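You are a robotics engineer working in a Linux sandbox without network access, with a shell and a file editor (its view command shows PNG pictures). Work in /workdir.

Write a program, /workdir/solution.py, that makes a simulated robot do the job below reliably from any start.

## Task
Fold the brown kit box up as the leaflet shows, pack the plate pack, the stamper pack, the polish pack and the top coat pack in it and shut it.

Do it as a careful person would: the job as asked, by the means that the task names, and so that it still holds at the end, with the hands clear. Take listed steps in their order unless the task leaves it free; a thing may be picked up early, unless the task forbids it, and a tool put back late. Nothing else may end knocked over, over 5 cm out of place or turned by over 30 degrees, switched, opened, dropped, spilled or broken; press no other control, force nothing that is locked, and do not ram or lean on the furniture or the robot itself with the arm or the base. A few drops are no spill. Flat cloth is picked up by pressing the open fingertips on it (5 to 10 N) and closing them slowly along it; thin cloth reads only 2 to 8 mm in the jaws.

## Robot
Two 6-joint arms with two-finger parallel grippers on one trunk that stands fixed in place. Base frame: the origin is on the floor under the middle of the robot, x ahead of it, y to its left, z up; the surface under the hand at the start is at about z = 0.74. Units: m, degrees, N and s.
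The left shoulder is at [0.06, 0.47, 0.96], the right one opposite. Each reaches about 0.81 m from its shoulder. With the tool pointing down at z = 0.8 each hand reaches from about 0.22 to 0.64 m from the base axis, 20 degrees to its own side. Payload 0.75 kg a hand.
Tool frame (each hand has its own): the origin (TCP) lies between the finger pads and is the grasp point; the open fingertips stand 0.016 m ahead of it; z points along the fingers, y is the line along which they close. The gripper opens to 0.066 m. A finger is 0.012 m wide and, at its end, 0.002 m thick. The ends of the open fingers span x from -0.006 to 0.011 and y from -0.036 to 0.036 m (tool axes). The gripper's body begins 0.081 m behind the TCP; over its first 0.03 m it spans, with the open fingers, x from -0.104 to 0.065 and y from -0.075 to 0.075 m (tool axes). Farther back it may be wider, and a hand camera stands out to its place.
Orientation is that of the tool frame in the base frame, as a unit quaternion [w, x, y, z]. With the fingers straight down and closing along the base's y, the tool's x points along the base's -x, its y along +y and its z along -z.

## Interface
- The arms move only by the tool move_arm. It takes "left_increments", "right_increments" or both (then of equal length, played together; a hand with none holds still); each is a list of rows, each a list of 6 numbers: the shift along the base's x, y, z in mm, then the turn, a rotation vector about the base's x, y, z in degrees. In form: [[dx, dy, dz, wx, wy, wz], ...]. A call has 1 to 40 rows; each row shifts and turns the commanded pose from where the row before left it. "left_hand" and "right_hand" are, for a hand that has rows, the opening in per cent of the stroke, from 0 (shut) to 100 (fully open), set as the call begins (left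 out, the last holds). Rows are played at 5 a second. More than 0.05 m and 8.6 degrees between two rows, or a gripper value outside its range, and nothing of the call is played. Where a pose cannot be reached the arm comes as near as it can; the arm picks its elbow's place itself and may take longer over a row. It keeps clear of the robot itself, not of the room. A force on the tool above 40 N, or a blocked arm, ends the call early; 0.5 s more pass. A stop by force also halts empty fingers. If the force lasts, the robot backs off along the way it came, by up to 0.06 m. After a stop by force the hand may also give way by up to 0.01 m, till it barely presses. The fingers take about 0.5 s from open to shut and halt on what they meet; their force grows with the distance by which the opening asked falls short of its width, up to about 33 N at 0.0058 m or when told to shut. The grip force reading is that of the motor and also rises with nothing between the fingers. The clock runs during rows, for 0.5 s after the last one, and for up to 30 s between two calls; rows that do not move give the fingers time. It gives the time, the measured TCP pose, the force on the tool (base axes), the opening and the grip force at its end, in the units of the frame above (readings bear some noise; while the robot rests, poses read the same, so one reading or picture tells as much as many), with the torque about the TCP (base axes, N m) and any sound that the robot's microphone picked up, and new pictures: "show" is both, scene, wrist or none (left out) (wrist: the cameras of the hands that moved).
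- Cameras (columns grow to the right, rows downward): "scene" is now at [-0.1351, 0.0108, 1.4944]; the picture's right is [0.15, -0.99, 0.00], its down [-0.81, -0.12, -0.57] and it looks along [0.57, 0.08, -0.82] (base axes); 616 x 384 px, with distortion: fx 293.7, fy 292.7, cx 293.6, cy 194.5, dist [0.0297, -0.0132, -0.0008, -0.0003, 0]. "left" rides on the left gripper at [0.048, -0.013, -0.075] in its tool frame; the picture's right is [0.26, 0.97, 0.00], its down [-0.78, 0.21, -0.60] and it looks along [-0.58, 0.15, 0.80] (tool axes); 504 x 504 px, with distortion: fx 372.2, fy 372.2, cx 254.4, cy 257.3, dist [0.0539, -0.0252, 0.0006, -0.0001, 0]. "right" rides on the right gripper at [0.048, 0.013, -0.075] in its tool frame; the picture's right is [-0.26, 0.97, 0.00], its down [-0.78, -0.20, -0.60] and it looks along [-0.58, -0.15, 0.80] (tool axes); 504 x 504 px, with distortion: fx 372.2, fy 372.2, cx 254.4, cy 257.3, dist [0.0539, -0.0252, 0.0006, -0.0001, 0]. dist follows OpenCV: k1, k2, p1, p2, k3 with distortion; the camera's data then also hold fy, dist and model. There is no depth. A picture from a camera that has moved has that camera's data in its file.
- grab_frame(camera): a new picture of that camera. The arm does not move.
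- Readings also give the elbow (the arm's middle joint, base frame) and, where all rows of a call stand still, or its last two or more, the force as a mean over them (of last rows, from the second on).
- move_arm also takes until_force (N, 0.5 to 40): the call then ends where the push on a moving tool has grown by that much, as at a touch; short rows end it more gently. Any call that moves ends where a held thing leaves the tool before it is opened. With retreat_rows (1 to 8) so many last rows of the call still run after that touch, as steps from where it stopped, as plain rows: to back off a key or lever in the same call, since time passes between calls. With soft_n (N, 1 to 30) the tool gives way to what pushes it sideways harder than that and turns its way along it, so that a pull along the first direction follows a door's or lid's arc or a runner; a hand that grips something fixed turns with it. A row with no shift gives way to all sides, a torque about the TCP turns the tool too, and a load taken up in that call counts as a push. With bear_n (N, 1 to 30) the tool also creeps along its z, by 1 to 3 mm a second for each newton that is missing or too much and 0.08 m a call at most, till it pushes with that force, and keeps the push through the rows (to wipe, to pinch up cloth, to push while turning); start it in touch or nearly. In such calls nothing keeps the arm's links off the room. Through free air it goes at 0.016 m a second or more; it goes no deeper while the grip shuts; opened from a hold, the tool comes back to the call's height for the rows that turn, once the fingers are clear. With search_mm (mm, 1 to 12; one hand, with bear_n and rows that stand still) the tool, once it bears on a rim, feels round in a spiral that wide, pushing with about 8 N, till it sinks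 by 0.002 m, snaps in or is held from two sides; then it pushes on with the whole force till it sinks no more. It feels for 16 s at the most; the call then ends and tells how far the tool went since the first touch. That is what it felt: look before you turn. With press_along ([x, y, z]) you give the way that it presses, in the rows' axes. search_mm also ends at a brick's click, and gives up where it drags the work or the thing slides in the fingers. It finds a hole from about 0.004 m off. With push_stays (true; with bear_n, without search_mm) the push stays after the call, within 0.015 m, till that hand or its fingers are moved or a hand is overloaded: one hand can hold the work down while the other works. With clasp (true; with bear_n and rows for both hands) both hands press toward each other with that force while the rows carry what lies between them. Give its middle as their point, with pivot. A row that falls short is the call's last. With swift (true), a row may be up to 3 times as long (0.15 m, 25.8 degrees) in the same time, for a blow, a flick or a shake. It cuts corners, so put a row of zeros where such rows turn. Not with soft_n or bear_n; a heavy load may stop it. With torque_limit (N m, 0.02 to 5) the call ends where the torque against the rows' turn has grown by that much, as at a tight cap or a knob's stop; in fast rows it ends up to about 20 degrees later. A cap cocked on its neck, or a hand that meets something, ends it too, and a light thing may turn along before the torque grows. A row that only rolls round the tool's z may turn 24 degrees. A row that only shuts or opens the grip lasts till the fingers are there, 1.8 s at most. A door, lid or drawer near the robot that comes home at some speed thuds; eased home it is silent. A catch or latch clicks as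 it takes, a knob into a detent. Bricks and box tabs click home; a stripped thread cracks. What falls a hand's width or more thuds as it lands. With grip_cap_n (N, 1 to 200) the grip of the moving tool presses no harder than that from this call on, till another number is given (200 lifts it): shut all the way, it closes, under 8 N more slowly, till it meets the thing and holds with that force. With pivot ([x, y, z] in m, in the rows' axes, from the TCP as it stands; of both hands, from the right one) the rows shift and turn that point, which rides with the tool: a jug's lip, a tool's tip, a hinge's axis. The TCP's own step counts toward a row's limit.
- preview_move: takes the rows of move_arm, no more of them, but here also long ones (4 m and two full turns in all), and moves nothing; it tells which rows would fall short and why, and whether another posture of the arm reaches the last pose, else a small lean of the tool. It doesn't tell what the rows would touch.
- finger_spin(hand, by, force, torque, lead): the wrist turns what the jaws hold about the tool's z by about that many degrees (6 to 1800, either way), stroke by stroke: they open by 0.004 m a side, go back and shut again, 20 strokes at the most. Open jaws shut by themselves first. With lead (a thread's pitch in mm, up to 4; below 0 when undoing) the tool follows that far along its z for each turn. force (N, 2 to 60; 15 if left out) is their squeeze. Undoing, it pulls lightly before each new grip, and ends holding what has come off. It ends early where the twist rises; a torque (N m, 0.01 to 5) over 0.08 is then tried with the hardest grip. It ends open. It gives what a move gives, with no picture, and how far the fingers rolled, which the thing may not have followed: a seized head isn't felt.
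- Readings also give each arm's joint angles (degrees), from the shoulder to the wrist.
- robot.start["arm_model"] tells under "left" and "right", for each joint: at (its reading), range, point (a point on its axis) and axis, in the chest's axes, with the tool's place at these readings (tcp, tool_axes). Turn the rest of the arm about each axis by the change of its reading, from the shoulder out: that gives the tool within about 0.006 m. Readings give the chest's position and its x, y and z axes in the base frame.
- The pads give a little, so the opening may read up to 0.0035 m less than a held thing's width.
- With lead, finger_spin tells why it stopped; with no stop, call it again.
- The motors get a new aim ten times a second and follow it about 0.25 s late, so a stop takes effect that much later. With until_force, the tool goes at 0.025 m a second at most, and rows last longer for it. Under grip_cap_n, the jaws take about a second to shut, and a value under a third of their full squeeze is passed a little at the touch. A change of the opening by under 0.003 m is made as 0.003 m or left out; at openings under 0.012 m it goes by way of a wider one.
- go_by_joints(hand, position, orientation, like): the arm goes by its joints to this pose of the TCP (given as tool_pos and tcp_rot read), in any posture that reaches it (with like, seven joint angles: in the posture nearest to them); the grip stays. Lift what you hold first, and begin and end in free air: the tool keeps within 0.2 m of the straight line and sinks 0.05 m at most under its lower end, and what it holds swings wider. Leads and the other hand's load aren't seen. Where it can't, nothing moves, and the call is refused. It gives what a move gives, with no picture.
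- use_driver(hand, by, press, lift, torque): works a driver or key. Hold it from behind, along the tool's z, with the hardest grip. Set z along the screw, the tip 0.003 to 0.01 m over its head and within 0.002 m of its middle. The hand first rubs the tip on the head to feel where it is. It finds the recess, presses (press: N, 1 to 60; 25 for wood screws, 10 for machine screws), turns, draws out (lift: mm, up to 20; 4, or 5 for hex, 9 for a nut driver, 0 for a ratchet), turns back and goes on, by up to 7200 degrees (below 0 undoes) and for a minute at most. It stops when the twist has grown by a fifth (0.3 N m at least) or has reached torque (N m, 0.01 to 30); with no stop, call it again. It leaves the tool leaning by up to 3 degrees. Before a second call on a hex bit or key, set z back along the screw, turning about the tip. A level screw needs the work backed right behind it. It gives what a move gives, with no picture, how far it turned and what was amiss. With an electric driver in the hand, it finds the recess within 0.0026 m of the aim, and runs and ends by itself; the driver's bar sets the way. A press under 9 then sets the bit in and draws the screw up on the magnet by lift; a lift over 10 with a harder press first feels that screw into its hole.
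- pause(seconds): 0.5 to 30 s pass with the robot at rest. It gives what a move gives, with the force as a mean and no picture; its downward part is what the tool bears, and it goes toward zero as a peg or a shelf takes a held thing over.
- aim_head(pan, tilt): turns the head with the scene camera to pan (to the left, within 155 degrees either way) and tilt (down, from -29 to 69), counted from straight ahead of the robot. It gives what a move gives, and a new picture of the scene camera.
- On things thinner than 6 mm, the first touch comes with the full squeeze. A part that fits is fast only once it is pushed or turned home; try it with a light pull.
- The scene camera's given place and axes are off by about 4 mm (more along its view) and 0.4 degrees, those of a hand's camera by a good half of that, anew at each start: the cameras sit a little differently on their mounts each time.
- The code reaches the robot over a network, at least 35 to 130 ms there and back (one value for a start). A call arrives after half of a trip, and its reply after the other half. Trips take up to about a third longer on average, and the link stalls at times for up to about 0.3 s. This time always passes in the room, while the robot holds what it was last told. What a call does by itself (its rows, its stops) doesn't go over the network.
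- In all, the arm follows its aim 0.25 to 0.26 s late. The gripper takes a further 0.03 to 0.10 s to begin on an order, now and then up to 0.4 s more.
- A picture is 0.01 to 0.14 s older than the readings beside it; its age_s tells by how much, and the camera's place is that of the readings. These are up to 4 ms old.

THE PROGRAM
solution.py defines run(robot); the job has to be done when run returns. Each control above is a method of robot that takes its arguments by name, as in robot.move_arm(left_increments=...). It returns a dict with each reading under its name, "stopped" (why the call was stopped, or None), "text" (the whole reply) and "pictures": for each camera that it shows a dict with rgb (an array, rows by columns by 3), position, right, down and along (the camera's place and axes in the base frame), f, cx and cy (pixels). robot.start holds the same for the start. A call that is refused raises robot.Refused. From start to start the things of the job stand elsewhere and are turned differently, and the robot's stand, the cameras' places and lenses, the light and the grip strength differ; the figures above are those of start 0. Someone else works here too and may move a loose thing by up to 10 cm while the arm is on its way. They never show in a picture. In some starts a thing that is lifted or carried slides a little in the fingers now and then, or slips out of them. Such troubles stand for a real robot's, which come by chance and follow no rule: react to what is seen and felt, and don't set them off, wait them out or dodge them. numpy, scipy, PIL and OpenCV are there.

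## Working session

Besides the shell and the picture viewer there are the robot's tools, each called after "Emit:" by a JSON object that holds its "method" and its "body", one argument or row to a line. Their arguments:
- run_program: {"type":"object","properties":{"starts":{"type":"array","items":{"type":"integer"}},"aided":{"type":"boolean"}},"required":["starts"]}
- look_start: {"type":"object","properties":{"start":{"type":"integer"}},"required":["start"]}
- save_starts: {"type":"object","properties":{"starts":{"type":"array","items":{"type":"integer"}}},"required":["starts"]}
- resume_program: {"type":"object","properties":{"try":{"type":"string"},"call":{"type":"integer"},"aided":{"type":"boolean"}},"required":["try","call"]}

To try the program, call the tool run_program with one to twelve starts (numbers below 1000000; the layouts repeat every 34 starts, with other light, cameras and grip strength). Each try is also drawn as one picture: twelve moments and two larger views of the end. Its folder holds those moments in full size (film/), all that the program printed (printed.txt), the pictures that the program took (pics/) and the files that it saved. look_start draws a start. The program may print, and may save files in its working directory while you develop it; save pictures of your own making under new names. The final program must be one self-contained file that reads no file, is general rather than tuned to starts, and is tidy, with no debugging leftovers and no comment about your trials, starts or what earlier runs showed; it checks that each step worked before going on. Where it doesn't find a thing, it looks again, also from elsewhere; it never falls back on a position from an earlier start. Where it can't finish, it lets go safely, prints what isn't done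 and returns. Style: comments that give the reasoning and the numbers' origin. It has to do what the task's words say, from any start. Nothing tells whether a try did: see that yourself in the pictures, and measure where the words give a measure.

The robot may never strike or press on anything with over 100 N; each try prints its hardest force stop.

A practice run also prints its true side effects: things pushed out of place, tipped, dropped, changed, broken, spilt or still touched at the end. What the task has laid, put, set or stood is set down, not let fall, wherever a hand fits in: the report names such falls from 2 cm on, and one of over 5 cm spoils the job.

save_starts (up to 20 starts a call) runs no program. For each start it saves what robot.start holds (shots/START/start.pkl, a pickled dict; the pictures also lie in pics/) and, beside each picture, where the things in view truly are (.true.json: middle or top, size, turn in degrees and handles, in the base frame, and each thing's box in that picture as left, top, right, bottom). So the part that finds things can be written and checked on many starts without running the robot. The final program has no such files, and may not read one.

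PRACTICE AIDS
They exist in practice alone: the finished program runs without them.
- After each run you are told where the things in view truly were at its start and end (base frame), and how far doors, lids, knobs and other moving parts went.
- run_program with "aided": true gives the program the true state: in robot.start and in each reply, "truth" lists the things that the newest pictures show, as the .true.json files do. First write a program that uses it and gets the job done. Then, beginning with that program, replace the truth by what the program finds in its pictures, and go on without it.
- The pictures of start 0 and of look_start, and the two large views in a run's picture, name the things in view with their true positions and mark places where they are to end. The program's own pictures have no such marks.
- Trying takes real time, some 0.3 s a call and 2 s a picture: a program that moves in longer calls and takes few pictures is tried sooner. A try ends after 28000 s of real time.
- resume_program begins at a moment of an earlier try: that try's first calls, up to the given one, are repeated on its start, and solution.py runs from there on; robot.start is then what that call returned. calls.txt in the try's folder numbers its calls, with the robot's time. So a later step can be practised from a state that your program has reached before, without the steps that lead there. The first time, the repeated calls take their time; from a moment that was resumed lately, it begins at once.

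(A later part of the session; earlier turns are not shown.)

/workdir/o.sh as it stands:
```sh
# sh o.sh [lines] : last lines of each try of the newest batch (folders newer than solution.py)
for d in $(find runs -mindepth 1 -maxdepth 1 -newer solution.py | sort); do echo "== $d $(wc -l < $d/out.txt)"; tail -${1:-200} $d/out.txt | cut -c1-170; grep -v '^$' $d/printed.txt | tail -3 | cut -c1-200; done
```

```bash
cd /workdir && cat src/1kin.py src/2mot.py src/3box.py
```

```text
import copy
import re

import cv2
import numpy as np
from scipy.linalg import block_diag
from scipy.ndimage import map_coordinates
from scipy.optimize import least_squares
from scipy.spatial import ConvexHull
from scipy.spatial.transform import Rotation

rad, deg, norm = np.radians, np.degrees, np.linalg.norm
U, V, Z = np.eye(3)
TABLE = 0.74
SIDE = {'left': 1.0, 'right': -1.0}


def turn(vector):
    return Rotation.from_rotvec(vector).as_matrix()


def turn_between(start, end):
    return Rotation.from_matrix(end @ start.T).as_rotvec()


def unit(vector):
    return np.asarray(vector, float) / norm(vector)


def frame(along, camera_side):
    """Tool axes with the fingers along one direction and the camera toward another."""
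    z = unit(along)
    x = unit(camera_side - z * (camera_side @ z))
    return np.c_[x, np.cross(z, x), z]


# ---------------------------------------------------------------- arm geometry
# Link lengths and joint ranges are those of robot.start['arm_model'].
UPPER_ARM = np.array([0.05955, 0, 0.3])
FOREARM, WRIST_TO_TCP = 0.3, 0.1998
LINK_TO_TOOL = turn(V * np.pi / 2)
# The joints' ranges less a margin, which also keeps off the stretched elbow
# and the straight wrist, where the robot's own solver would leave our path.
LOWEST, HIGHEST = rad([-170, -100, 24, -170, 10, -172]), rad([170, 68, 175, 170, 124, 172])


def shoulder(side):
    return np.array([0.06, 0.47 * side, 0.96])


def chain(side, q):
    """TCP place and axes, and each joint's place and axis."""
    waist = turn(Z * -side * q[0])
    upper = waist @ turn(V * q[1])
    fore = upper @ turn(V * (q[2] - np.pi / 2))
    rolled = fore @ turn(U * -side * q[3])
    bent = rolled @ turn(V * q[4])
    top = shoulder(side)
    elbow = top + upper @ UPPER_ARM
    wrist = elbow + fore[:, 0] * FOREARM
    axes = [-side * Z, waist[:, 1], waist[:, 1], -side * fore[:, 0], rolled[:, 1], -side * bent[:, 0]]
    return (wrist + bent[:, 0] * WRIST_TO_TCP, bent @ turn(U * -side * q[5]) @ LINK_TO_TOOL,
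            np.array([top, top, elbow, wrist, wrist, wrist]), np.array(axes))


def forward(side, q):
    return chain(side, q)[:2]


def jacobian(side, q, spot=np.zeros(3)):
    """Turn (rows 0-2) and shift (rows 3-5) of a spot on the tool for each joint."""
    place, axes, points, lines = chain(side, q)
    return np.vstack([lines.T, np.cross(lines, place + axes @ spot - points).T])


def inverse(side, place, axes):
    """Joint angles with the elbow up and the wrist bent down; None if out of reach."""
    to_wrist = place - axes[:, 2] * WRIST_TO_TCP - shoulder(side)
    span, upper = norm(to_wrist), norm(UPPER_ARM)
    if not 0.1 < span < upper + FOREARM:
        return None
    crank = np.arctan2(UPPER_ARM[0], UPPER_ARM[2])
    heading = np.arctan2(to_wrist[1], to_wrist[0])
    lean = (np.arctan2(norm(to_wrist[:2]), to_wrist[2]) - crank
            - np.arccos((upper ** 2 + span ** 2 - FOREARM ** 2) / (2 * upper * span)))
    bend = np.pi + crank - np.arccos((upper ** 2 + FOREARM ** 2 - span ** 2) / (2 * upper * FOREARM))
    rest = (turn(Z * heading) @ turn(V * (lean + bend - np.pi / 2))).T @ axes @ LINK_TO_TOOL.T
    return np.array([-side * heading, lean, bend, -side * np.arctan2(rest[1, 0], -rest[2, 0]),
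                     np.arccos(np.clip(rest[0, 0], -1, 1)), -side * np.arctan2(rest[0, 1], rest[0, 2])])


# ---------------------------------------------------------------- motion
# The joints are springs (N m/rad, from torque readings against deflection)
# with a dead band of friction, and they hang below their command.
STIFFNESS = np.array([43, 265, 227, 10.4, 37.1, 10.4])
STROKE = 0.066
FINGERTIP = np.array([0.0025, 0, 0.016])
ROW_TIME, ROW_SHIFT, ROW_TURN, ROWS_A_CALL = 0.2, 0.048, rad(8.4), 40


class Stuck(Exception):
    """The job cannot go on."""


class Hand:
    """One arm. Its joints truly stand at their readings plus `offset`."""

    def __init__(self, name, reply):
        self.name, self.side = name, SIDE[name]
        self.offset = np.zeros(6)
        self.shift = np.zeros(3)        # of the arm's base
        self.mount = np.zeros(3)        # of its camera, in tool axes
        self.sag = np.zeros(6)          # what the joints hang by beyond `hanging`
        self.heading = np.zeros(6)      # which side of its dead band each joint is on
        self.push, self.give = np.zeros(3), np.zeros(6)
        self.spot = FINGERTIP           # the point of the tool that paths are given for
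        self.read(reply)
        self.goal = self.q.copy()
        self.order = self.q - self.hanging(self.q)
        # At the start the command stands a centimetre above the tool, straight down.
        self.command = (np.array(reply[name + '_tool_pos']) + 0.01 * Z, frame(-Z, -U))

    def read(self, reply):
        """The joint readings are rounded; the finer tool pose sharpens them."""
        rounded = rad(np.delete(reply[self.name + '_joint angles'], 2))
        axes = Rotation.from_quat(np.roll(reply[self.name + '_tcp_rot'], -1)).as_matrix()
        place, seen = forward(self.side, rounded)
        noise = np.repeat([0.002, 0.0001], 3)
        error = np.r_[turn_between(seen, axes), reply[self.name + '_tool_pos'] - place] / noise
        slope = jacobian(self.side, rounded) / noise[:, None]
        self.q = rounded + np.linalg.solve(slope.T @ slope + np.eye(6) / 0.0006 ** 2, slope.T @ error)
        self.gap, self.force = reply[self.name + '_finger_gap'], norm(reply[self.name + '_contact_force'])

    def reach(self, q):
        return norm((chain(self.side, q)[2][3] - shoulder(self.side))[:2])

    def hanging(self, q):
        """Sag and friction are fits of the readings against the commands, by how far out the wrist stands."""
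        return self.sag + rad([0, 3.2 * self.reach(q) - 0.1, 0.85 - 1.2 * self.reach(q), 0, 0, 0])

    def dead_band(self, q):
        return rad([0.2, 0.14 + 1.3 * self.reach(q), 0.55, 0, 0, 0])

    def pose(self, q=None):
        place, axes = forward(self.side, (self.q if q is None else q) + self.offset)
        return place + self.shift + axes @ self.spot, axes

    def joints_for(self, place, axes):
        q = inverse(self.side, place - self.shift - axes @ self.spot, axes)
        if q is None or np.any(q - self.offset < LOWEST) or np.any(q - self.offset > HIGHEST):
            return None
        return q - self.offset

    def give_way(self, waist=False):
        """Let the soft joints stay as they are bent, so that across the fingers the spot exerts just the push."""
        bent = self.q - self.goal
        self.give = np.array([bent[0] if waist else self.give[0], 0, 0, bent[3], bent[4], 0])

    def command_for(self, q, push):
        """The pose to order so that the joints come to q and the spot exerts `push`."""
        self.heading = np.clip(self.heading + (q - self.goal) / rad(0.08), -1, 1)
        self.goal = q
        load = jacobian(self.side, q + self.offset, self.spot)[3:].T @ push / STIFFNESS
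        self.order = q + self.dead_band(q) * self.heading - self.hanging(q) + load + self.give
        return forward(self.side, self.order)


def rows_between(start, end, shift, angle):
    return max(1, int(np.ceil(max(norm(end[0] - start[0]) / shift, norm(turn_between(start[1], end[1])) / angle))))


def between(start, end, share):
    return start[0] + (end[0] - start[0]) * share, turn(turn_between(start[1], end[1]) * share) @ start[1]


class Rig:
    """Both arms, moved along paths of true poses."""

    def __init__(self, robot):
        self.robot = robot
        self.hands = {name: Hand(name, robot.start) for name in SIDE}
        self.calls = 0  #D
        self.clicks = 0

    def take(self, reply):
        self.calls += 1  #D
        self.reply = reply
        self.clicks += reply['text'].count('click')
        for hand in self.hands.values():
            hand.read(reply)
        log_reply(self, reply)  #D
        return reply

    def picture(self, camera):
        self.calls += 1  #D
        reply = self.robot.grab_frame(camera=camera)
        log_truth(reply)  #D
        return reply['pictures'][camera]

    def wait(self, seconds):
        while seconds > 0:
            self.take(self.robot.pause(seconds=float(np.clip(seconds, 0.5, 30))))
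            seconds -= 30

    def send(self, orders, options):
        """Turn commanded poses into rows and play them."""
        while orders:
            rows = {hand.name + '_increments': [] for hand in orders[0]}
            for order in orders[:ROWS_A_CALL]:
                for hand, aim in order.items():
                    rows[hand.name + '_increments'].append(list(np.r_[(aim[0] - hand.command[0]) * 1000,
                                                                      deg(turn_between(hand.command[1], aim[1]))]))
                    hand.command = aim
            reply, done = self.take(self.robot.move_arm(**rows, **options)), ROWS_A_CALL
            stopped = reply['stopped'] or ('out of reach' if 'out of reach' in reply['text'] else '')
            if 'left the tool' in stopped:
                # Card that lay against both fingers counts as held, and may well leave one of them.
                done = int(re.search(r'row (\d+)', stopped).group(1))
                aims = {hand: orders[done - 1].get(hand, hand.command) for hand in self.hands.values()}
                self.rebase()
                self.send([{hand: between(hand.command, aim, share) for hand, aim in aims.items()} for share in (0.5, 1)], {})
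            elif stopped:
                self.rebase()
                for hand in self.hands.values():
                    hand.goal, hand.push = hand.q.copy(), np.zeros(3)
                raise Stuck('the arm fell short (%s)' % stopped)
            orders = orders[done:]

    def rebase(self):
        """After a stop the robot has changed both arms' commands; this sets them outright to where they stand."""
        for hand in self.hands.values():
            hand.command = place, axes = forward(hand.side, hand.q - hand.hanging(hand.q))
            self.take(self.robot.go_by_joints(hand=hand.name, position=list(place), like=list(self.reply[hand.name + '_joint angles']),
                                              orientation=list(np.roll(Rotation.from_matrix(axes).as_quat(), 1))))

    def play(self, tracks, push=None, opening=None, rest=1, free=True, ramp=3, **options):
        """Play one list of joint angles for each hand, all of one length."""
        before = {hand: (hand.goal, hand.push) for hand in tracks}
        for hand in tracks:
            hand.push = np.array((push or {}).get(hand, np.zeros(3)), float)
            hand.give = hand.give * hand.push.any()
        count, orders = len(next(iter(tracks.values()))), [{hand: hand.command for hand in tracks}]
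        for i in range(count):
            share, last = min(1, (i + 1) / min(count, ramp)), orders[-1]
            aims = {hand: hand.command_for(track[i], before[hand][1] * (1 - share) + hand.push * share)
                    for hand, track in tracks.items()}
            parts = max(rows_between(last[hand], aim, ROW_SHIFT, ROW_TURN) for hand, aim in aims.items())
            orders += [{hand: between(last[hand], aim, (k + 1) / parts) for hand, aim in aims.items()}
                       for k in range(parts)]
        for hand, gap in (opening or {}).items():
            options[hand.name + '_hand'] = float(np.clip(100 * gap / STROKE, 0, 100))
        self.send(orders[1:] + orders[-1:] * rest, options)
        if free:
            for hand in tracks:
                moved = np.ptp([before[hand][0], *tracks[hand]], axis=0) > hand.dead_band(hand.q) * 0.7
                hand.sag = hand.sag + 0.6 * moved * (hand.q - hand.goal)

    def move(self, paths, speed=0.1, spin=35, **options):
        """Straight lines through each hand's list of poses, the hands in step."""
        last = {hand: hand.pose(hand.goal) for hand in paths}
        tracks = {hand: [] for hand in paths}
        for i in range(max(map(len, paths.values()))):
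            aims = {hand: path[min(i, len(path) - 1)] for hand, path in paths.items()}
            count = max(rows_between(last[hand], aim, speed * ROW_TIME, rad(spin) * ROW_TIME)
                        for hand, aim in aims.items())
            for hand, aim in aims.items():
                tracks[hand] += [hand.joints_for(*between(last[hand], aim, (k + 1) / count)) for k in range(count)]
                if any(q is None for q in tracks[hand]):
                    raise Stuck('the %s hand cannot reach %s' % (hand.name, aim[0].round(3)))
            last = aims
        self.play(tracks, **options)

    def swing(self, aims, **options):
        """Through free air by the joints, which cannot run into a joint's stop."""
        ends = {hand: hand.joints_for(*aim) for hand, aim in aims.items()}
        for hand, end in ends.items():
            if end is None:
                raise Stuck('the %s hand cannot reach %s' % (hand.name, aims[hand][0].round(3)))
        count = max(max(rows_between(hand.pose(hand.goal), aims[hand], 0.035, rad(7)),
                        int(np.abs(end - hand.goal).max() / rad(7.5))) for hand, end in ends.items())
        self.play({hand: np.linspace(hand.goal, end, count + 1)[1:] for hand, end in ends.items()}, **options)

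    def settle(self, hand, pose, within=0.002, **options):
        """Go to a pose in free air. The joints' friction lets a miss be mended only by coming again."""
        self.move({hand: [pose]}, **options)
        for _ in range(2):
            if norm(hand.pose()[0] - pose[0]) > within:
                self.move({hand: [(pose[0] + 0.008 * Z, pose[1]), pose]}, speed=0.03)

# ---------------------------------------------------------------- the box
# The box's own frame, in mm: u toward the side that is far from the robot, v toward
# the lid, z up, from the middle of the base. It is mirrored with the layout, so
# one set of moves serves whichever way the lid points.
CARD = 1.5


def both_halves(half):
    return half + [(-u, v) for u, v in reversed(half)]


# name: (parent, a point on the crease, direction from the crease out, outline when flat)
PANELS = {
    'base': (None, (0, 0), U, both_halves([(91, -94.6), (91, 94.6)])),
    'front': ('base', (0, -94.6), -V, both_halves([(93, -94.6), (93, -146.7)])),
    'top': ('front', (0, -146.7), -V, both_halves([(89.3, -146.7), (89.3, -151.4)])),
    'inner': ('top', (0, -151.4), -V, both_halves([(89.3, -151.4), (86.3, -201)])),
    'back': ('base', (0, 94.6), V, both_halves([(91, 94.6), (91, 146.7)])),
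    'lid': ('back', (0, 146.7), V, both_halves([(87.5, 146.7), (87.5, 328.7)])),
    'flap': ('lid', (0, 328.7), V, both_halves([(85, 328.7), (72, 373)])),
}
for _end, _sign in (('far', 1), ('near', -1)):
    for _name, _parent, _crease, _out, _outline in (
            ('side', 'base', (91, 0), U, [(91, -92.1), (143.2, -92.1), (143.2, 92.1), (91, 92.1)]),
            ('front ear', _end + ' side', (117, -92.1), -V,
             [(93.5, -92.1), (93.5, -151), (132, -151), (141.7, -131), (141.7, -92.1)]),
            ('back ear', _end + ' side', (117, 92.1), V,
             [(93.5, 92.1), (93.5, 148), (132, 148), (141.7, 129), (141.7, 92.1)]),
            ('wing', 'lid', (87.5, 240), U,
             [(87.5, 151.5), (103, 157), (117, 173), (130, 200), (130, 308), (87.5, 325.4)])):
        PANELS[_end + ' ' + _name] = (_parent, (_sign * _crease[0], _crease[1]), _out * [_sign, 1, 1],
                                      [(_sign * u, v) for u, v in _outline])


def fold(out, angle):
    """The turn that lifts the direction `out` toward z by an angle in degrees."""
    return (np.eye(3) + np.sin(rad(angle)) * (np.outer(Z, out) - np.outer(out, Z))
            + (np.cos(rad(angle)) - 1) * (np.outer(out, out) + np.outer(Z, Z)))


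class Box:
    def __init__(self, x, y, yaw, mirror):
        """yaw turns the robot's x into u; mirror is +1 with the lid to the left."""
        self.x, self.y, self.yaw, self.mirror = x, y, yaw, mirror
        self.angle = {name: 0.0 for name in PANELS if name != 'base'}

    @property
    def axes(self):
        return turn(Z * self.yaw) * [1, self.mirror, 1]

    def world(self, point):
        return np.asarray(point) / 1000 @ self.axes.T + [self.x, self.y, TABLE]

    def local(self, place):
        return (place - [self.x, self.y, TABLE]) @ self.axes * 1000

    def pose(self, point, along, camera_side):
        return self.world(point), frame(self.axes @ along, self.axes @ camera_side)

    def placing(self, name, angles=None):
        """Matrix and shift that carry a panel from its flat place to where it is now."""
        parent, crease, out, _ = PANELS[name]
        if parent is None:
            return np.eye(3), np.zeros(3)
        matrix, shift = self.placing(parent, angles)
        own = fold(out, (angles or {}).get(name, self.angle[name]))
        crease = np.r_[crease, CARD / 2]
        return matrix @ own, shift + matrix @ (crease - own @ crease)

    def on(self, name, flat, angles=None):
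        matrix, shift = self.placing(name, angles)
        return np.asarray(flat) @ matrix.T + shift


def carried_by(name):
    """A panel and all that hang on it."""
    return [name] + [panel for child in PANELS if PANELS[child][0] == name for panel in carried_by(child)]
```

Emit:
{"method": "run_program", "body": {
  "starts": [16,2,7,0,11],
  "aided": true
}}

```text
start 16: the program ran to its end; ended at 1495 s after 1091 calls; force stops 0; side effects: none; picture: runs/064_start16/film.png
truly, at the start (base frame, m): brown kit box middle [0.387, 0.099, 0.741], turned 175.0 degrees; plate pack middle [0.609, -0.363, 0.749], turned -63.0 degrees; brown kit box inside top [0.387, 0.098, 0.742], turned 175.0 degrees; stamper pack middle [0.349, -0.435, 0.753], turned 3.0 degrees; polish pack middle [0.396, 0.381, 0.753], turned 74.0 degrees; top coat pack middle [0.642, 0.427, 0.753], turned -33.0 degrees; brown kit box lid middle [0.366, -0.138, 0.741], turned to 0.0 degrees (shut 90.0, open 0.0); brown kit box left lid wing middle [0.474, -0.151, 0.741], turned to 0.0 degrees (shut 90.0, open 0.0); brown kit box lid flap middle [0.356, -0.25, 0.741], turned to 0.0 degrees (shut 90.0, open 0.0); brown kit box right lid wing middle [0.258, -0.132, 0.741], turned to 0.0 degrees (shut 90.0, open 0.0); brown kit box back wall middle [0.376, -0.021, 0.741], turned to -0.0 degrees (shut 90.0, open 0.0); brown kit box front wall middle [0.398, 0.219, 0.741], turned to -0.0 degrees (shut 90.0, open 0.0); brown kit box wall top middle [0.4, 0.248, 0.741], turned to -0.0 degrees (shut 90.0, open 0.0); brown kit box left back ear middle [0.493, -0.031, 0.741], turned to 0.0 degrees (shut 90.0, open 0.0); brown kit box right front ear middle [0.282, 0.23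, 0.741], turned to -0.0 degrees (shut 90.0, open 0.0); brown kit box inner wall middle [0.403, 0.275, 0.741], turned to -0.0 degrees (shut 90.0, open 0.0)
truly, at the end (base frame, m): brown kit box middle [0.349, 0.004, 0.741], turned 180.0 degrees; plate pack middle [0.347, -0.027, 0.751], turned 0.0 degrees; brown kit box inside top [0.349, 0.002, 0.742], turned 180.0 degrees; stamper pack middle [0.302, 0.046, 0.755], turned 90.0 degrees; polish pack middle [0.392, 0.038, 0.755], turned -90.0 degrees; top coat pack middle [0.345, 0.04, 0.755], turned -90.0 degrees; brown kit box lid flap middle [0.347, -0.346, 0.75], turned to 17.5 degrees (shut 90.0, open 0.0); brown kit box right lid wing middle [0.261, -0.237, 0.763], turned to 91.0 degrees (shut 90.0, open 0.0); brown kit box lid middle [0.348, -0.234, 0.742], turned to 0.8 degrees (shut 90.0, open 0.0); brown kit box left lid wing middle [0.433, -0.238, 0.763], turned to 95.1 degrees (shut 90.0, open 0.0)
truly, parts that move: brown kit box lid turns from 90 (shut) to 0 (open) degrees: 0 at the start, -1.1 to 18.7 on the way, 0.8 at the end; brown kit box left lid wing turns from 90 (shut) to 0 (open) degrees: 0 at the start, 0 to 160.4 on the way, 95.1 at the end; brown kit box lid flap turns from 90 (shut) to 0 (open) degrees: 0 at the start, 0 to 119 on the way, 17.5 at the end; brown kit box right lid wing turns from 90 (shut) to 0 (open) degrees: 0 at the start, 0 to 153.6 on the way, 91 at the end; brown kit box back wall turns from 90 (shut) to 0 (open) degrees: -0 at the start, -2.7 to 79.7 on the way, 0 at the end; brown kit box front wall turns from 90 (shut) to 0 (open) degrees: -0 at the start, -0 to 90.6 on the way, 89.5 at the end; brown kit box wall top turns from 90 (shut) to 0 (open) degrees: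 -0 at the start, -0.1 to 101.7 on the way, 88.8 at the end; brown kit box left back ear turns from 90 (shut) to 0 (open) degrees: 0 at the start, -14.4 to 158.9 on the way, 93.2 at the end

start 2: the program ran to its end; ended at 1012 s after 715 calls; force stops 0; side effects: kit box is still touched; picture: runs/064_start2/film.png
truly, at the start (base frame, m): brown kit box middle [0.48, 0.026, 0.741], turned 162.0 degrees; plate pack middle [0.418, -0.348, 0.751], turned -13.0 degrees; brown kit box inside top [0.479, 0.025, 0.742], turned 162.0 degrees; stamper pack middle [0.548, -0.433, 0.753], turned 16.0 degrees; polish pack middle [0.439, 0.443, 0.753], turned -129.0 degrees; top coat pack middle [0.525, 0.33, 0.753], turned 140.0 degrees; brown kit box lid middle [0.407, -0.2, 0.741], turned to 0.0 degrees (shut 90.0, open 0.0); brown kit box lid flap middle [0.372, -0.308, 0.741], turned to -0.0 degrees (shut 90.0, open 0.0); brown kit box left lid wing middle [0.509, -0.237, 0.741], turned to 0.0 degrees (shut 90.0, open 0.0); brown kit box right lid wing middle [0.303, -0.171, 0.741], turned to -0.0 degrees (shut 90.0, open 0.0); brown kit box back wall middle [0.443, -0.089, 0.741], turned to -0.0 degrees (shut 90.0, open 0.0); brown kit box left back ear middle [0.554, -0.124, 0.741], turned to 0.0 degrees (shut 90.0, open 0.0); brown kit box right back ear middle [0.332, -0.053, 0.741], turned to -0.0 degrees (shut 90.0, open 0.0); brown kit box right front ear middle [0.406, 0.177, 0.741], turned to -0.0 degrees (shut 90.0, open 0.0); brown kit box right side middle [0.368, 0.062, 0.741], turned to -0.0 degrees (shut 90.0, open 0.0); brown kit box left side middle [0.591, -0.01, 0.741], turned to 0.0 degrees (shut 90.0, open 0.0)
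truly, at the end (base frame, m): brown kit box middle [0.395, 0.02, 0.741], turned -176.0 degrees; plate pack middle [0.388, -0.538, 0.749], turned -1.0 degrees; brown kit box inside top [0.395, 0.018, 0.742], turned -176.0 degrees; stamper pack middle [0.535, -0.537, 0.753], turned 0.0 degrees; polish pack middle [0.386, 0.541, 0.753], turned 180.0 degrees; top coat pack middle [0.547, 0.543, 0.753], turned -180.0 degrees; brown kit box inner wall middle [0.39, 0.109, 0.768], turned to 92.2 degrees (shut 90.0, open 0.0); brown kit box front wall middle [0.389, 0.114, 0.767], turned to 89.5 degrees (shut 90.0, open 0.0); brown kit box wall top middle [0.389, 0.112, 0.793], turned to 87.0 degrees (shut 90.0, open 0.0); brown kit box left front ear middle [0.451, 0.116, 0.767], turned to 89.6 degrees (shut 90.0, open 0.0); brown kit box right side middle [0.304, 0.014, 0.767], turned to 89.1 degrees (shut 90.0, open 0.0); brown kit box left side middle [0.486, 0.025, 0.767], turned to 89.1 degrees (shut 90.0, open 0.0); brown kit box right back ear middle [0.337, -0.075, 0.767], turned to 92.7 degrees (shut 90.0, open 0.0); brown kit box left back ear middle [0.464, -0.067, 0.767], turned to 92.1 degrees (shut 90.0, open 0.0); brown kit box back wall middle [0.403, -0.101, 0.741], turned to 0.0 degrees (shut 90.0, open 0.0); brown kit box lid middle [0.41, -0.218, 0.741], turned to -0.0 degrees (shut 90.0, open 0.0)
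truly, parts that move: brown kit box lid turns from 90 (shut) to 0 (open) degrees: 0 at the start, -1.3 to 5.1 on the way, -0 at the end; brown kit box lid flap turns from 90 (shut) to 0 (open) degrees: -0 at the start, -0.1 to 2 on the way, 0.4 at the end; brown kit box left lid wing turns from 90 (shut) to 0 (open) degrees: 0 at the start, 0 to 0.1 on the way, 0.1 at the end; brown kit box right lid wing turns from 90 (shut) to 0 (open) degrees: -0 at the start, -0 to 0.1 on the way, 0 at the end; brown kit box back wall turns from 90 (shut) to 0 (open) degrees: -0 at the start, -3 to 1.4 on the way, 0 at the end; brown kit box left back ear turns from 90 (shut) to 0 (open) degrees: 0 at the start, -14.4 to 155.9 on the way, 92.1 at the end; brown kit box right back ear turns from 90 (shut) to 0 (open) degrees: -0 at the start, -5.5 to 157.6 on the way, 92.7 at the end; brown kit box right front ear turns from 90 (shut) to 0 (open) degrees: -0 at the start, -5.5 to 146 on the way, 89.9 at the end

start 7: the program ran to its end; ended at 1055 s after 754 calls; force stops 0; side effects: none; picture: runs/064_start7/film.png
truly, at the start (base frame, m): brown kit box middle [0.353, 0.097, 0.741], turned 170.0 degrees; plate pack middle [0.299, -0.27, 0.751], turned -101.0 degrees; brown kit box inside top [0.353, 0.096, 0.742], turned 170.0 degrees; stamper pack middle [0.52, -0.369, 0.753], turned -13.0 degrees; polish pack middle [0.292, 0.452, 0.753], turned 125.0 degrees; top coat pack middle [0.497, 0.574, 0.753], turned -98.0 degrees; brown kit box inner wall middle [0.383, 0.272, 0.741], turned to -0.0 degrees (shut 90.0, open 0.0); brown kit box wall top middle [0.378, 0.244, 0.741], turned to -0.0 degrees (shut 90.0, open 0.0); brown kit box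 front wall middle [0.374, 0.216, 0.741], turned to -0.0 degrees (shut 90.0, open 0.0); brown kit box right front ear middle [0.259, 0.237, 0.741], turned to -0.0 degrees (shut 90.0, open 0.0); brown kit box left front ear middle [0.489, 0.197, 0.741], turned to -0.0 degrees (shut 90.0, open 0.0); brown kit box back wall middle [0.332, -0.021, 0.741], turned to -0.0 degrees (shut 90.0, open 0.0); brown kit box lid middle [0.312, -0.137, 0.741], turned to -0.0 degrees (shut 90.0, open 0.0); brown kit box right lid wing middle [0.205, -0.122, 0.741], turned to 0.0 degrees (shut 90.0, open 0.0); brown kit box right back ear middle [0.217, -0.001, 0.741], turned to 0.0 degrees (shut 90.0, open 0.0); brown kit box left lid wing middle [0.418, -0.159, 0.741], turned to 0.0 degrees (shut 90.0, open 0.0)
truly, at the end (base frame, m): brown kit box middle [0.368, 0.125, 0.741], turned 178.0 degrees; plate pack middle [0.325, -0.544, 0.749], turned 180.0 degrees; brown kit box inside top [0.368, 0.124, 0.742], turned 178.0 degrees; stamper pack middle [0.488, -0.544, 0.753], turned 0.0 degrees; polish pack middle [0.327, 0.539, 0.753], turned 180.0 degrees; brown kit box lid middle [0.361, -0.112, 0.743], turned to 1.2 degrees (shut 90.0, open 0.0); brown kit box right lid wing middle [0.272, -0.113, 0.764], turned to 87.0 degrees (shut 90.0, open 0.0); brown kit box back wall middle [0.364, 0.004, 0.741], turned to -0.0 degrees (shut 90.0, open 0.0); brown kit box right back ear middle [0.301, 0.036, 0.767], turned to 92.3 degrees (shut 90.0, open 0.0); brown kit box left lid wing middle [0.446, -0.118, 0.764], turned to 95.9 degrees (shut 90.0, open 0.0); brown kit box lid flap middle [0.358, -0.212, 0.765], turned to 65.7 degrees (shut 90.0, open 0.0); brown kit box right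 side middle [0.276, 0.128, 0.767], turned to 89.1 degrees (shut 90.0, open 0.0); brown kit box left side middle [0.458, 0.123, 0.767], turned to 91.3 degrees (shut 90.0, open 0.0); brown kit box inner wall middle [0.37, 0.215, 0.768], turned to 91.5 degrees (shut 90.0, open 0.0); brown kit box wall top middle [0.37, 0.218, 0.793], turned to 87.7 degrees (shut 90.0, open 0.0); box leaflet middle [0.717, 0.167, 0.873], turned -81.0 degrees
truly, parts that move: brown kit box inner wall turns from 90 (shut) to 0 (open) degrees: -0 at the start, -0 to 107.3 on the way, 91.5 at the end; brown kit box wall top turns from 90 (shut) to 0 (open) degrees: -0 at the start, -0.1 to 99.9 on the way, 87.7 at the end; brown kit box front wall turns from 90 (shut) to 0 (open) degrees: -0 at the start, -0 to 90.5 on the way, 89.5 at the end; brown kit box right front ear turns from 90 (shut) to 0 (open) degrees: -0 at the start, -10.3 to 154.6 on the way, 89.6 at the end; brown kit box left front ear turns from 90 (shut) to 0 (open) degrees: -0 at the start, -17.4 to 151.3 on the way, 89.7 at the end; brown kit box back wall turns from 90 (shut) to 0 (open) degrees: -0 at the start, -1.5 to 74.9 on the way, -0 at the end; brown kit box lid turns from 90 (shut) to 0 (open) degrees: -0 at the start, -0.1 to 23 on the way, 1.2 at the end; brown kit box right lid wing turns from 90 (shut) to 0 (open) degrees: 0 at the start, 0 to 152.6 on the way, 87 at the end

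start 0: the program ran to its end; ended at 626 s after 455 calls; force stops 0; side effects: none; picture: runs/064_start0/film.png
truly, at the start (base frame, m): brown kit box middle [0.338, 0.119, 0.741], turned 4.0 degrees; plate pack middle [0.475, -0.374, 0.749], turned -14.0 degrees; brown kit box inside top [0.338, 0.121, 0.742], turned 4.0 degrees; stamper pack middle [0.29, -0.239, 0.753], turned -48.0 degrees; polish pack middle [0.557, 0.337, 0.753], turned 129.0 degrees; top coat pack middle [0.557, 0.517, 0.753], turned 156.0 degrees; brown kit box inner wall middle [0.349, -0.057, 0.741], turned to -0.0 degrees (shut 90.0, open 0.0); brown kit box wall top middle [0.347, -0.029, 0.741], turned to -0.0 degrees (shut 90.0, open 0.0); brown kit box front wall middle [0.346, -0.001, 0.741], turned to -0.0 degrees (shut 90.0, open 0.0); brown kit box left front ear middle [0.229, -0.009, 0.741], turned to -0.0 degrees (shut 90.0, open 0.0); brown kit box right front ear middle [0.462, 0.005, 0.741], turned to -0.0 degrees (shut 90.0, open 0.0); brown kit box right lid wing middle [0.431, 0.367, 0.741], turned to 0.0 degrees (shut 90.0, open 0.0); brown kit box lid middle [0.323, 0.357, 0.741], turned to 0.0 degrees (shut 90.0, open 0.0); brown kit box right back ear middle [0.447, 0.246, 0.741], turned to 0.0 degrees (shut 90.0, open 0.0); brown kit box back wall middle [0.331, 0.24, 0.741], turned to -0.0 degrees (shut 90.0, open 0.0); brown kit box left side middle [0.221, 0.112, 0.741], turned to -0.0 degrees (shut 90.0, open 0.0)
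truly, at the end (base frame, m): brown kit box middle [0.408, -0.1, 0.741], turned 2.0 degrees; plate pack middle [0.459, -0.546, 0.749], turned 0.0 degrees; brown kit box inside top [0.408, -0.099, 0.742], turned 2.0 degrees; stamper pack middle [0.317, -0.547, 0.753], turned -180.0 degrees; polish pack middle [0.329, 0.536, 0.753], turned -180.0 degrees; top coat pack middle [0.557, 0.517, 0.753], turned 156.0 degrees; brown kit box lid flap middle [0.398, 0.25, 0.741], turned to 0.0 degrees (shut 90.0, open 0.0); brown kit box inner wall middle [0.411, -0.204, 0.797], turned to 74.8 degrees (shut 90.0, open 0.0); brown kit box left front ear middle [0.346, -0.195, 0.77], turned to 88.2 degrees (shut 90.0, open 0.0); brown kit box front wall middle [0.411, -0.211, 0.762], turned to 51.8 degrees (shut 90.0, open 0.0)
truly, parts that move: brown kit box inner wall turns from 90 (shut) to 0 (open) degrees: -0 at the start, -0 to 127.8 on the way, 74.8 at the end; brown kit box wall top turns from 90 (shut) to 0 (open) degrees: -0 at the start, -0 to 55.8 on the way, 30.1 at the end; brown kit box front wall turns from 90 (shut) to 0 (open) degrees: -0 at the start, -0 to 90.7 on the way, 51.8 at the end; brown kit box left front ear turns from 90 (shut) to 0 (open) degrees: -0 at the start, -7.5 to 151.7 on the way, 88.2 at the end; brown kit box right front ear turns from 90 (shut) to 0 (open) degrees: -0 at the start, -20.7 to 153.7 on the way, 88.7 at the end; brown kit box right lid wing turns from 90 (shut) to 0 (open) degrees: 0 at the start, 0 to 0.1 on the way, 0.1 at the end; brown kit box lid turns from 90 (shut) to 0 (open) degrees: 0 at the start, -0.4 to 0 on the way, -0.2 at the end; brown kit box right back ear turns from 90 (shut) to 0 (open) degrees: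 0 at the start, -20.7 to 0 on the way, -7.1 at the end

start 11: the program ran to its end; ended at 623 s after 440 calls; force stops 0; side effects: none; picture: runs/064_start11/film.png
truly, at the start (base frame, m): brown kit box middle [0.437, -0.027, 0.741], turned 179.0 degrees; plate pack middle [0.512, -0.409, 0.751], turned -52.0 degrees; brown kit box inside top [0.437, -0.028, 0.742], turned 179.0 degrees; stamper pack middle [0.666, -0.313, 0.753], turned 113.0 degrees; polish pack middle [0.4, 0.354, 0.753], turned 47.0 degrees; top coat pack middle [0.511, 0.458, 0.753], turned -8.0 degrees; brown kit box right front ear middle [0.322, 0.096, 0.741], turned to -0.0 degrees (shut 90.0, open 0.0); brown kit box right back ear middle [0.318, -0.145, 0.741], turned to 0.0 degrees (shut 90.0, open 0.0); brown kit box wall top middle [0.44, 0.122, 0.741], turned to -0.0 degrees (shut 90.0, open 0.0); brown kit box front wall middle [0.439, 0.094, 0.741], turned to -0.0 degrees (shut 90.0, open 0.0); brown kit box inner wall middle [0.44, 0.15, 0.741], turned to -0.0 degrees (shut 90.0, open 0.0); brown kit box right side middle [0.32, -0.025, 0.741], turned to -0.0 degrees (shut 90.0, open 0.0); brown kit box back wall middle [0.435, -0.148, 0.741], turned to -0.0 degrees (shut 90.0, open 0.0); brown kit box right lid wing middle [0.325, -0.267, 0.741], turned to -0.0 degrees (shut 90.0, open 0.0); brown kit box lid middle [0.433, -0.265, 0.741], turned to 0.0 degrees (shut 90.0, open 0.0); brown kit box left front ear middle [0.556, 0.092, 0.741], turned to 0.0 degrees (shut 90.0, open 0.0)
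truly, at the end (base frame, m): brown kit box middle [0.421, 0.09, 0.741], turned 176.0 degrees; plate pack middle [0.545, -0.539, 0.749], turned 0.0 degrees; brown kit box inside top [0.421, 0.089, 0.742], turned 176.0 degrees; stamper pack middle [0.394, -0.544, 0.753], turned 180.0 degrees; polish pack middle [0.394, 0.537, 0.753], turned 0.0 degrees; top coat pack middle [0.56, 0.537, 0.753], turned -1.0 degrees; brown kit box inner wall middle [0.433, 0.266, 0.741], turned to 0.3 degrees (shut 90.0, open 0.0); brown kit box right front ear middle [0.362, 0.185, 0.77], turned to 92.1 degrees (shut 90.0, open 0.0); brown kit box lid flap middle [0.399, -0.26, 0.741], turned to 0.1 degrees (shut 90.0, open 0.0); brown kit box wall top middle [0.431, 0.238, 0.741], turned to 0.2 degrees (shut 90.0, open 0.0); brown kit box front wall middle [0.429, 0.21, 0.741], turned to 0.0 degrees (shut 90.0, open 0.0)
truly, parts that move: brown kit box right front ear turns from 90 (shut) to 0 (open) degrees: -0 at the start, -5.9 to 154.9 on the way, 92.1 at the end; brown kit box right back ear turns from 90 (shut) to 0 (open) degrees: 0 at the start, -5.9 to 0.1 on the way, -0.6 at the end; brown kit box wall top turns from 90 (shut) to 0 (open) degrees: -0 at the start, -0 to 9.1 on the way, 0.2 at the end; brown kit box front wall turns from 90 (shut) to 0 (open) degrees: -0 at the start, -0 to 1.7 on the way, 0 at the end; brown kit box inner wall turns from 90 (shut) to 0 (open) degrees: -0 at the start, -0 to 9 on the way, 0.3 at the end; brown kit box right side turns from 90 (shut) to 0 (open) degrees: -0 at the start, -1.5 to 140.6 on the way, 83.3 at the end; brown kit box back wall turns from 90 (shut) to 0 (open) degrees: -0 at the start, -0 to -0 on the way, 0 at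 the end; brown kit box right lid wing turns from 90 (shut) to 0 (open) degrees: -0 at the start, -0 to 0.1 on the way, 0.1 at the end
```

```bash
cd /workdir && sh o.sh 40
```

```text
== runs/064_start0 50
243 337s SAVE near_side ns=82/84?
264 held fs=82/80 ffe=0/154 | 416 -97 2 / 404 -100 1
270 ear ffe 90/92 dip 0.13 fs=82/83 ffe=90/92
276 held ns=82/79 nfe=0/152
    277 stopped in row 7 (right hand): the held thing left the tool; the commanded pose is now the measured one
286 ear nfe 84/90 dip 0.13 ns=82/84 nfe=90 | 416 -97 2 / 403 -100 1
288 422s SAVE front_ears 
316 pried front=0/3 top=0/9 inner=0/9 | 415 -97 1 / 404 -98 2
318 under front=0 top=0 inner=0/1
320 buckled 
323 held  | 415 -97 1 / 404 -99 2
326 measured top top=2/0 | 415 -95 1 / 404 -99 2
344 pried front=0/4 top=2/7 inner=0/7 | 415 -94 1 / 405 -98 1
346 under front=0/7 top=2/5 inner=0/4
348 buckled front=0/12 top=2/24 inner=0/42 | 415 -94 1 / 405 -98 2
351 held front=0/12 top=2/26 inner=0/62 | 415 -94 1 / 406 -98 2
354 measured top front=0/1 top=42/12 inner=0/34 | 416 -93 2 / 406 -98 2
356 501s SAVE creased top=52/12
360 lifted front=0/56 top=52/16 inner=0/39 | 416 -93 2 / 407 -97 2
363 dropped front=0/26 top=52/12 inner=0/34
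366 raising front=0/59
368 raising front=0/75
369 measured front front=75 top=40/12 | 417 -93 2 / 407 -97 2
372 stop -0.6 front=75/88
379 to 55 f0.1 top=40/17 inner=0/46
383 to 90 f-0.5 top=40/25 inner=0/74 ffe=90
389 to 130 f-1.1 front=75/90 top=40/23 inner=0/105 fs=82/85 | 417 -93 2 / 407 -96 2
    390 stopped in row 2 (right hand): the held thing left the tool; the commanded pose is now the measured one
395 to 160 f-2.0 top=40/39 inner=0/120 fs=82/87 ns=82/87 | 417 -93 2 / 408 -96 2
400 wiped 5.4 5.4 [-89.9   7.4] top=40/55 inner=0/125
406 wiped 5.4 5.4 [-91.1  11.4]  | 417 -93 2 / 407 -98 1
412 wiped 5.4 5.4 [-91.1  14.2] 
418 wiped 5.1 5.8 [-91.6   7.9] 
424 wiped 5.4 5.8 [-91.4   3. ]  | 417 -93 2 / 406 -98 1
430 wiped 5.4 5.4 [-91.3  13.1] 
436 wiped 5.4 5.4 [-91.2  15.5]  | 417 -93 2 / 407 -98 1
442 wiped 5.1 5.4 [-91.4   9.1] 
STUCK the tabs did not click home
447 stuck front=75/52 top=40/30 inner=0/75 ns=82/84 nfe=90/88
Stopped, since the tabs did not click home. Not done: the front wall, the back ears, the back wall, the near wing, the far wing, the flap, packing, shutting the box.
== runs/064_start11 36
19 36s SAVE find_blank  | 452 -23 -0 / 437 -27 -1
148 192s SAVE clear_table  | 454 -23 -1 / 437 -27 -1
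    landed right 4.1
164 found 0.58  | 400 89 0 / 385 84 0
169 found 0.57  | 394 97 0 / 379 92 0
174 230s SAVE straighten 
206 held fs=0/7 | 393 95 0 / 378 89 0
212 measured far side fs=6/7 | 395 94 1 / 378 88 0
241 held fs=6/145 ffe=0/-14 fbe=0/-14 | 394 91 1 / 377 87 0
247 measured far side fs=88/86 ffe=0 fbe=0 | 397 92 0 / 377 87 0
252 346s SAVE far_side fs=82/86? | 397 92 0 / 376 85 0
301 held fs=82/79 ns=0/141 nfe=0/-6 nbe=0/-6 | 482 88 -4 / 461 88 -4
307 measured near side ns=83 nfe=0/-1 nbe=0/-1 | 482 86 -3 / 461 88 -4
312 432s SAVE near_side 
343 held ffe=0/152 | 437 98 -4 / 420 91 -4
349 ear ffe 89/91 dip 0.10 fs=82 ffe=90/91 | 437 98 -4 / 420 90 -4
356 held ns=82/78 nfe=0/155
362 ear nfe 92/92 dip 0.23 ns=82/83 nfe=90/92
364 528s SAVE front_ears 
368 found 0.67  | 442 96 -4 / 422 93 -4
372 found 0.67  | 441 97 -4 / 421 93 -4
376 found 0.67  | 440 98 -4 / 419 93 -4
404 pried front=0/2 top=0/9 inner=0/9 | 436 99 -3 / 420 88 -4
406 under front=0 top=0 inner=0
408 buckled 
411 held 
414 measured top top=51/0 | 439 96 -3 / 420 88 -4
416 586s SAVE creased 
420 lifted 
423 dropped 
426 raising 
428 raising 
429 measured front front=1/-0 top=40/0 | 439 94 -3 / 420 88 -4
STUCK the front wall did not come up
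430 stuck 
Stopped, since the front wall did not come up. Not done: the front wall, the back ears, the back wall, the near wing, the far wing, the flap, packing, shutting the box.
== runs/064_start16 96
619 855s SAVE back_wall back=0/21? lid=0 | 431 179 0 / 416 181 0
653 held back=0 nw=0/154 | 431 179 -0 / 418 180 0
659 measured near wing nw=76/91 | 438 166 -0 / 418 180 0
664 920s SAVE near_wing nw=91? | 438 166 -0 / 417 179 0
674 found 0.65  | 388 140 -6 / 373 142 -6
678 found 0.68  | 385 131 -3 / 371 133 -3
682 found 0.65  | 376 130 -4 / 362 132 -3
707 held  | 377 129 -4 / 363 135 -3
713 measured far wing  | 377 131 -3 / 363 136 -3
734 held fw=-1/160 | 378 131 -4 / 364 136 -4
740 measured far wing fw=90/95 | 378 133 -3 / 364 136 -4
742 1032s SAVE far_wing 
746 found 0.65  | 379 127 -1 / 364 129 -1
750 found 0.64  | 374 133 -2 / 359 135 -1
780 held flap=0/119 | 373 135 -2 / 359 136 -1
786 measured flap flap=67/70 | 378 139 -2 / 359 136 -1
791 1099s SAVE flap flap=70 | 378 139 -2 / 359 137 -1
    812 right plate [ 461.2 -541.2] 0 mis 1.3 [13.2 -5.2 -1.1]
833 packed plate [ -2. -31.  10.] yaw 0 t0 lid=0/3 | 363 6 -0 / 349 6 -1
861 packed stamper [-47.  42.  14.] yaw 90 t0  | 364 6 -0 / 349 6 -1
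892 packed polish [42. 35. 14.] yaw -90 t0  | 364 6 -0 / 349 5 -1
923 packed top coat [-3. 36. 14.] yaw -90 t0  | 364 6 -0 / 348 6 0
925 1286s SAVE pack_all 
952 pried lid=0/1 flap=70/19 | 367 6 -0 / 349 4 -1
956 measured back  | 365 5 -0 / 349 4 -1
    960 fit right 29 0.39 strain 1.1
973 pried 
977 measured back  | 365 5 -1 / 349 4 0
    981 fit right 29 0.39 strain 0.5
999 pried flap=70/18
1003 measured back 
1027 pried  | 365 6 -0 / 349 4 0
1031 measured back  | 365 5 -0 / 349 4 0
1052 pried  | 365 5 0 / 349 4 0
1056 measured back  | 365 5 -0 / 349 4 0
1078 pried  | 365 4 0 / 349 4 0
1082 measured back  | 365 4 -0 / 349 4 0
STUCK an edge of the box would not come up
1083 stuck 
Stopped, since an edge of the box would not come up. Not done: shutting the box.
== runs/064_start2 66
391 lifted front=0/59 top=52/46 | 430 93 -1 / 417 92 -2
394 dropped front=0/28 top=52/40
397 raising front=0/66
399 raising front=0/82
400 measured front front=85/82 top=40
403 stop -0.4 front=85/91 ffe=90/99 nfe=90/98
411 to 55 f-0.0 front=85/89 top=40/48 inner=0/7 ffe=90/92 nfe=90/92
415 to 90 f-0.7 top=40/75 inner=0/13 fs=82/87 ffe=90/94 ns=82/87 | 430 93 -1 / 418 92 -2
419 to 130 f-0.6 top=40/99 inner=0/26 fs=82/90 ffe=90 ns=82/90 nfe=90
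422 to 160 f-1.5 front=85/90 top=40/101 inner=0/61
427 wiped 13.2 12.7 [-87.2  12.1] front=85/89 top=40/82 inner=0/88 | 430 93 -1 / 417 92 -1
432 wiped 5.7 5.7 [-91.6  12.2] top=40/76 inner=0/104 | 430 93 -1 / 416 93 0
438 wiped 5.7 5.7 [-91.7  13.7] top=40/74 inner=0/106
    443 heard: click, click
444 wiped 5.3 5.7 [-91.8   8.4] top=40/88 inner=0/92 | 430 93 -1 / 416 94 0
450 644s SAVE front_wall front=90 top=90/87 inner=90/92 fs=90 ns=90
454 found 0.59  | 400 36 3 / 386 35 3
458 found 0.58  | 394 24 3 / 383 22 3
462 found 0.57  | 396 23 3 / 384 21 3
486 held fbe=0/156 | 397 20 3 / 384 20 3
492 ear fbe 95/92 dip 0.07 fbe=90/92
498 held nbe=0/157?
504 ear nbe 89/93 dip 0.16 nbe=90/93
508 753s SAVE back_ears 
STUCK the box has been moved
513 stuck 
534 found 0.67  | 408 17 1 / 393 15 1
573 pried lid=0/4 flap=0/2 | 404 15 1 / 393 16 2
577 measured back lid=0 | 407 17 1 / 393 16 2
603 pried lid=0/5 flap=0 | 405 18 1 / 393 16 2
607 measured back lid=0 | 408 19 1 / 393 17 2
629 pried lid=0/4 | 406 19 2 / 394 17 3
633 measured back lid=0 | 408 19 2 / 394 18 3
656 pried lid=0/5 | 407 20 2 / 394 18 3
660 measured back lid=0 | 409 20 2 / 394 18 3
685 pried lid=0/5 | 408 20 2 / 394 18 3
689 measured back lid=0 | 409 21 2 / 395 19 3
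711 pried lid=0/5 | 409 21 3 / 395 19 3
715 measured back lid=0 | 410 21 3 / 395 20 4
Stopped, since an edge of the box would not come up. Not done: the back wall, the near wing, the far wing, the flap, packing, shutting the box.
== runs/064_start7 73
385 wiped 5.7 5.7 [-88.   16.5] top=40/86 inner=0/94
    390 heard: click, click
391 wiped 5.5 5.9 [-88.8   6.2] top=40/88 inner=0/92 | 424 97 -3 / 417 91 -2
397 550s SAVE front_wall front=90 top=90/88 inner=90/92 fs=90 ns=90
429 held fbe=0/157 | 390 24 5 / 382 20 8
435 ear fbe 89/90 dip 0.13 fs=90/92 fbe=90 | 390 24 5 / 380 20 7
441 held nbe=0/156?
447 ear nbe 90/93 dip 0.13 nbe=90/93
451 649s SAVE back_ears 
460 found 0.66  | 405 21 4 / 396 14 5
464 found 0.66  | 403 20 4 / 394 14 4
468 found 0.65 
495 pried lid=0/2 flap=0/6 | 401 18 4 / 395 15 5
499 measured back back=2/0 lid=0 flap=0/10 | 404 20 4 / 395 15 5
520 pried lid=0/4 flap=0/20 | 401 20 5 / 396 15 5
524 measured back back=45/0? lid=0/23 flap=0/12 | 403 21 4 / 396 15 5
526 measured back back=101/75 | 404 21 5 / 396 15 5
528 down back=101/20 lid=0/6
543 766s SAVE back_wall back=0 lid=0 | 430 177 0 / 422 172 0
576 held nw=0/153 | 430 176 0 / 424 171 0
582 measured near wing nw=80/91 | 433 168 0 / 424 171 0
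587 831s SAVE near_wing nw=91?
597 found 0.68  | 392 140 -4 / 384 135 -4
601 found 0.66  | 390 131 -4 / 382 126 -4
605 found 0.64  | 378 129 -4 / 370 124 -4
634 held  | 378 131 -4 / 371 126 -5
640 measured far wing fw=8/0 | 379 131 -5 / 371 126 -5
661 held  | 380 128 -5 / 372 126 -5
667 measured far wing  | 381 130 -6 / 372 126 -5
688 held fw=9/162 | 380 128 -5 / 373 126 -6
694 measured far wing fw=90/96 | 381 133 -5 / 373 127 -6
696 983s SAVE far_wing 
700 found 0.63  | 383 122 -3 / 374 118 -2
704 found 0.63 nw=91/89 | 377 133 -2 / 368 128 -2
708 found 0.62  | 378 126 -1 / 369 121 -1
739 held flap=0/113 nw=91/87 | 378 127 -2 / 369 122 -2
745 measured flap flap=64/66 | 378 130 -2 / 369 122 -2
STUCK the left hand cannot reach [ 0.3 -0.1  0.9]
747 stuck flap=70/66 | 378 130 -2 / 368 125 -2
Stopped, since the left hand cannot reach [ 0.3 -0.1  0.9]. Not done: the flap, packing, shutting the box.
```

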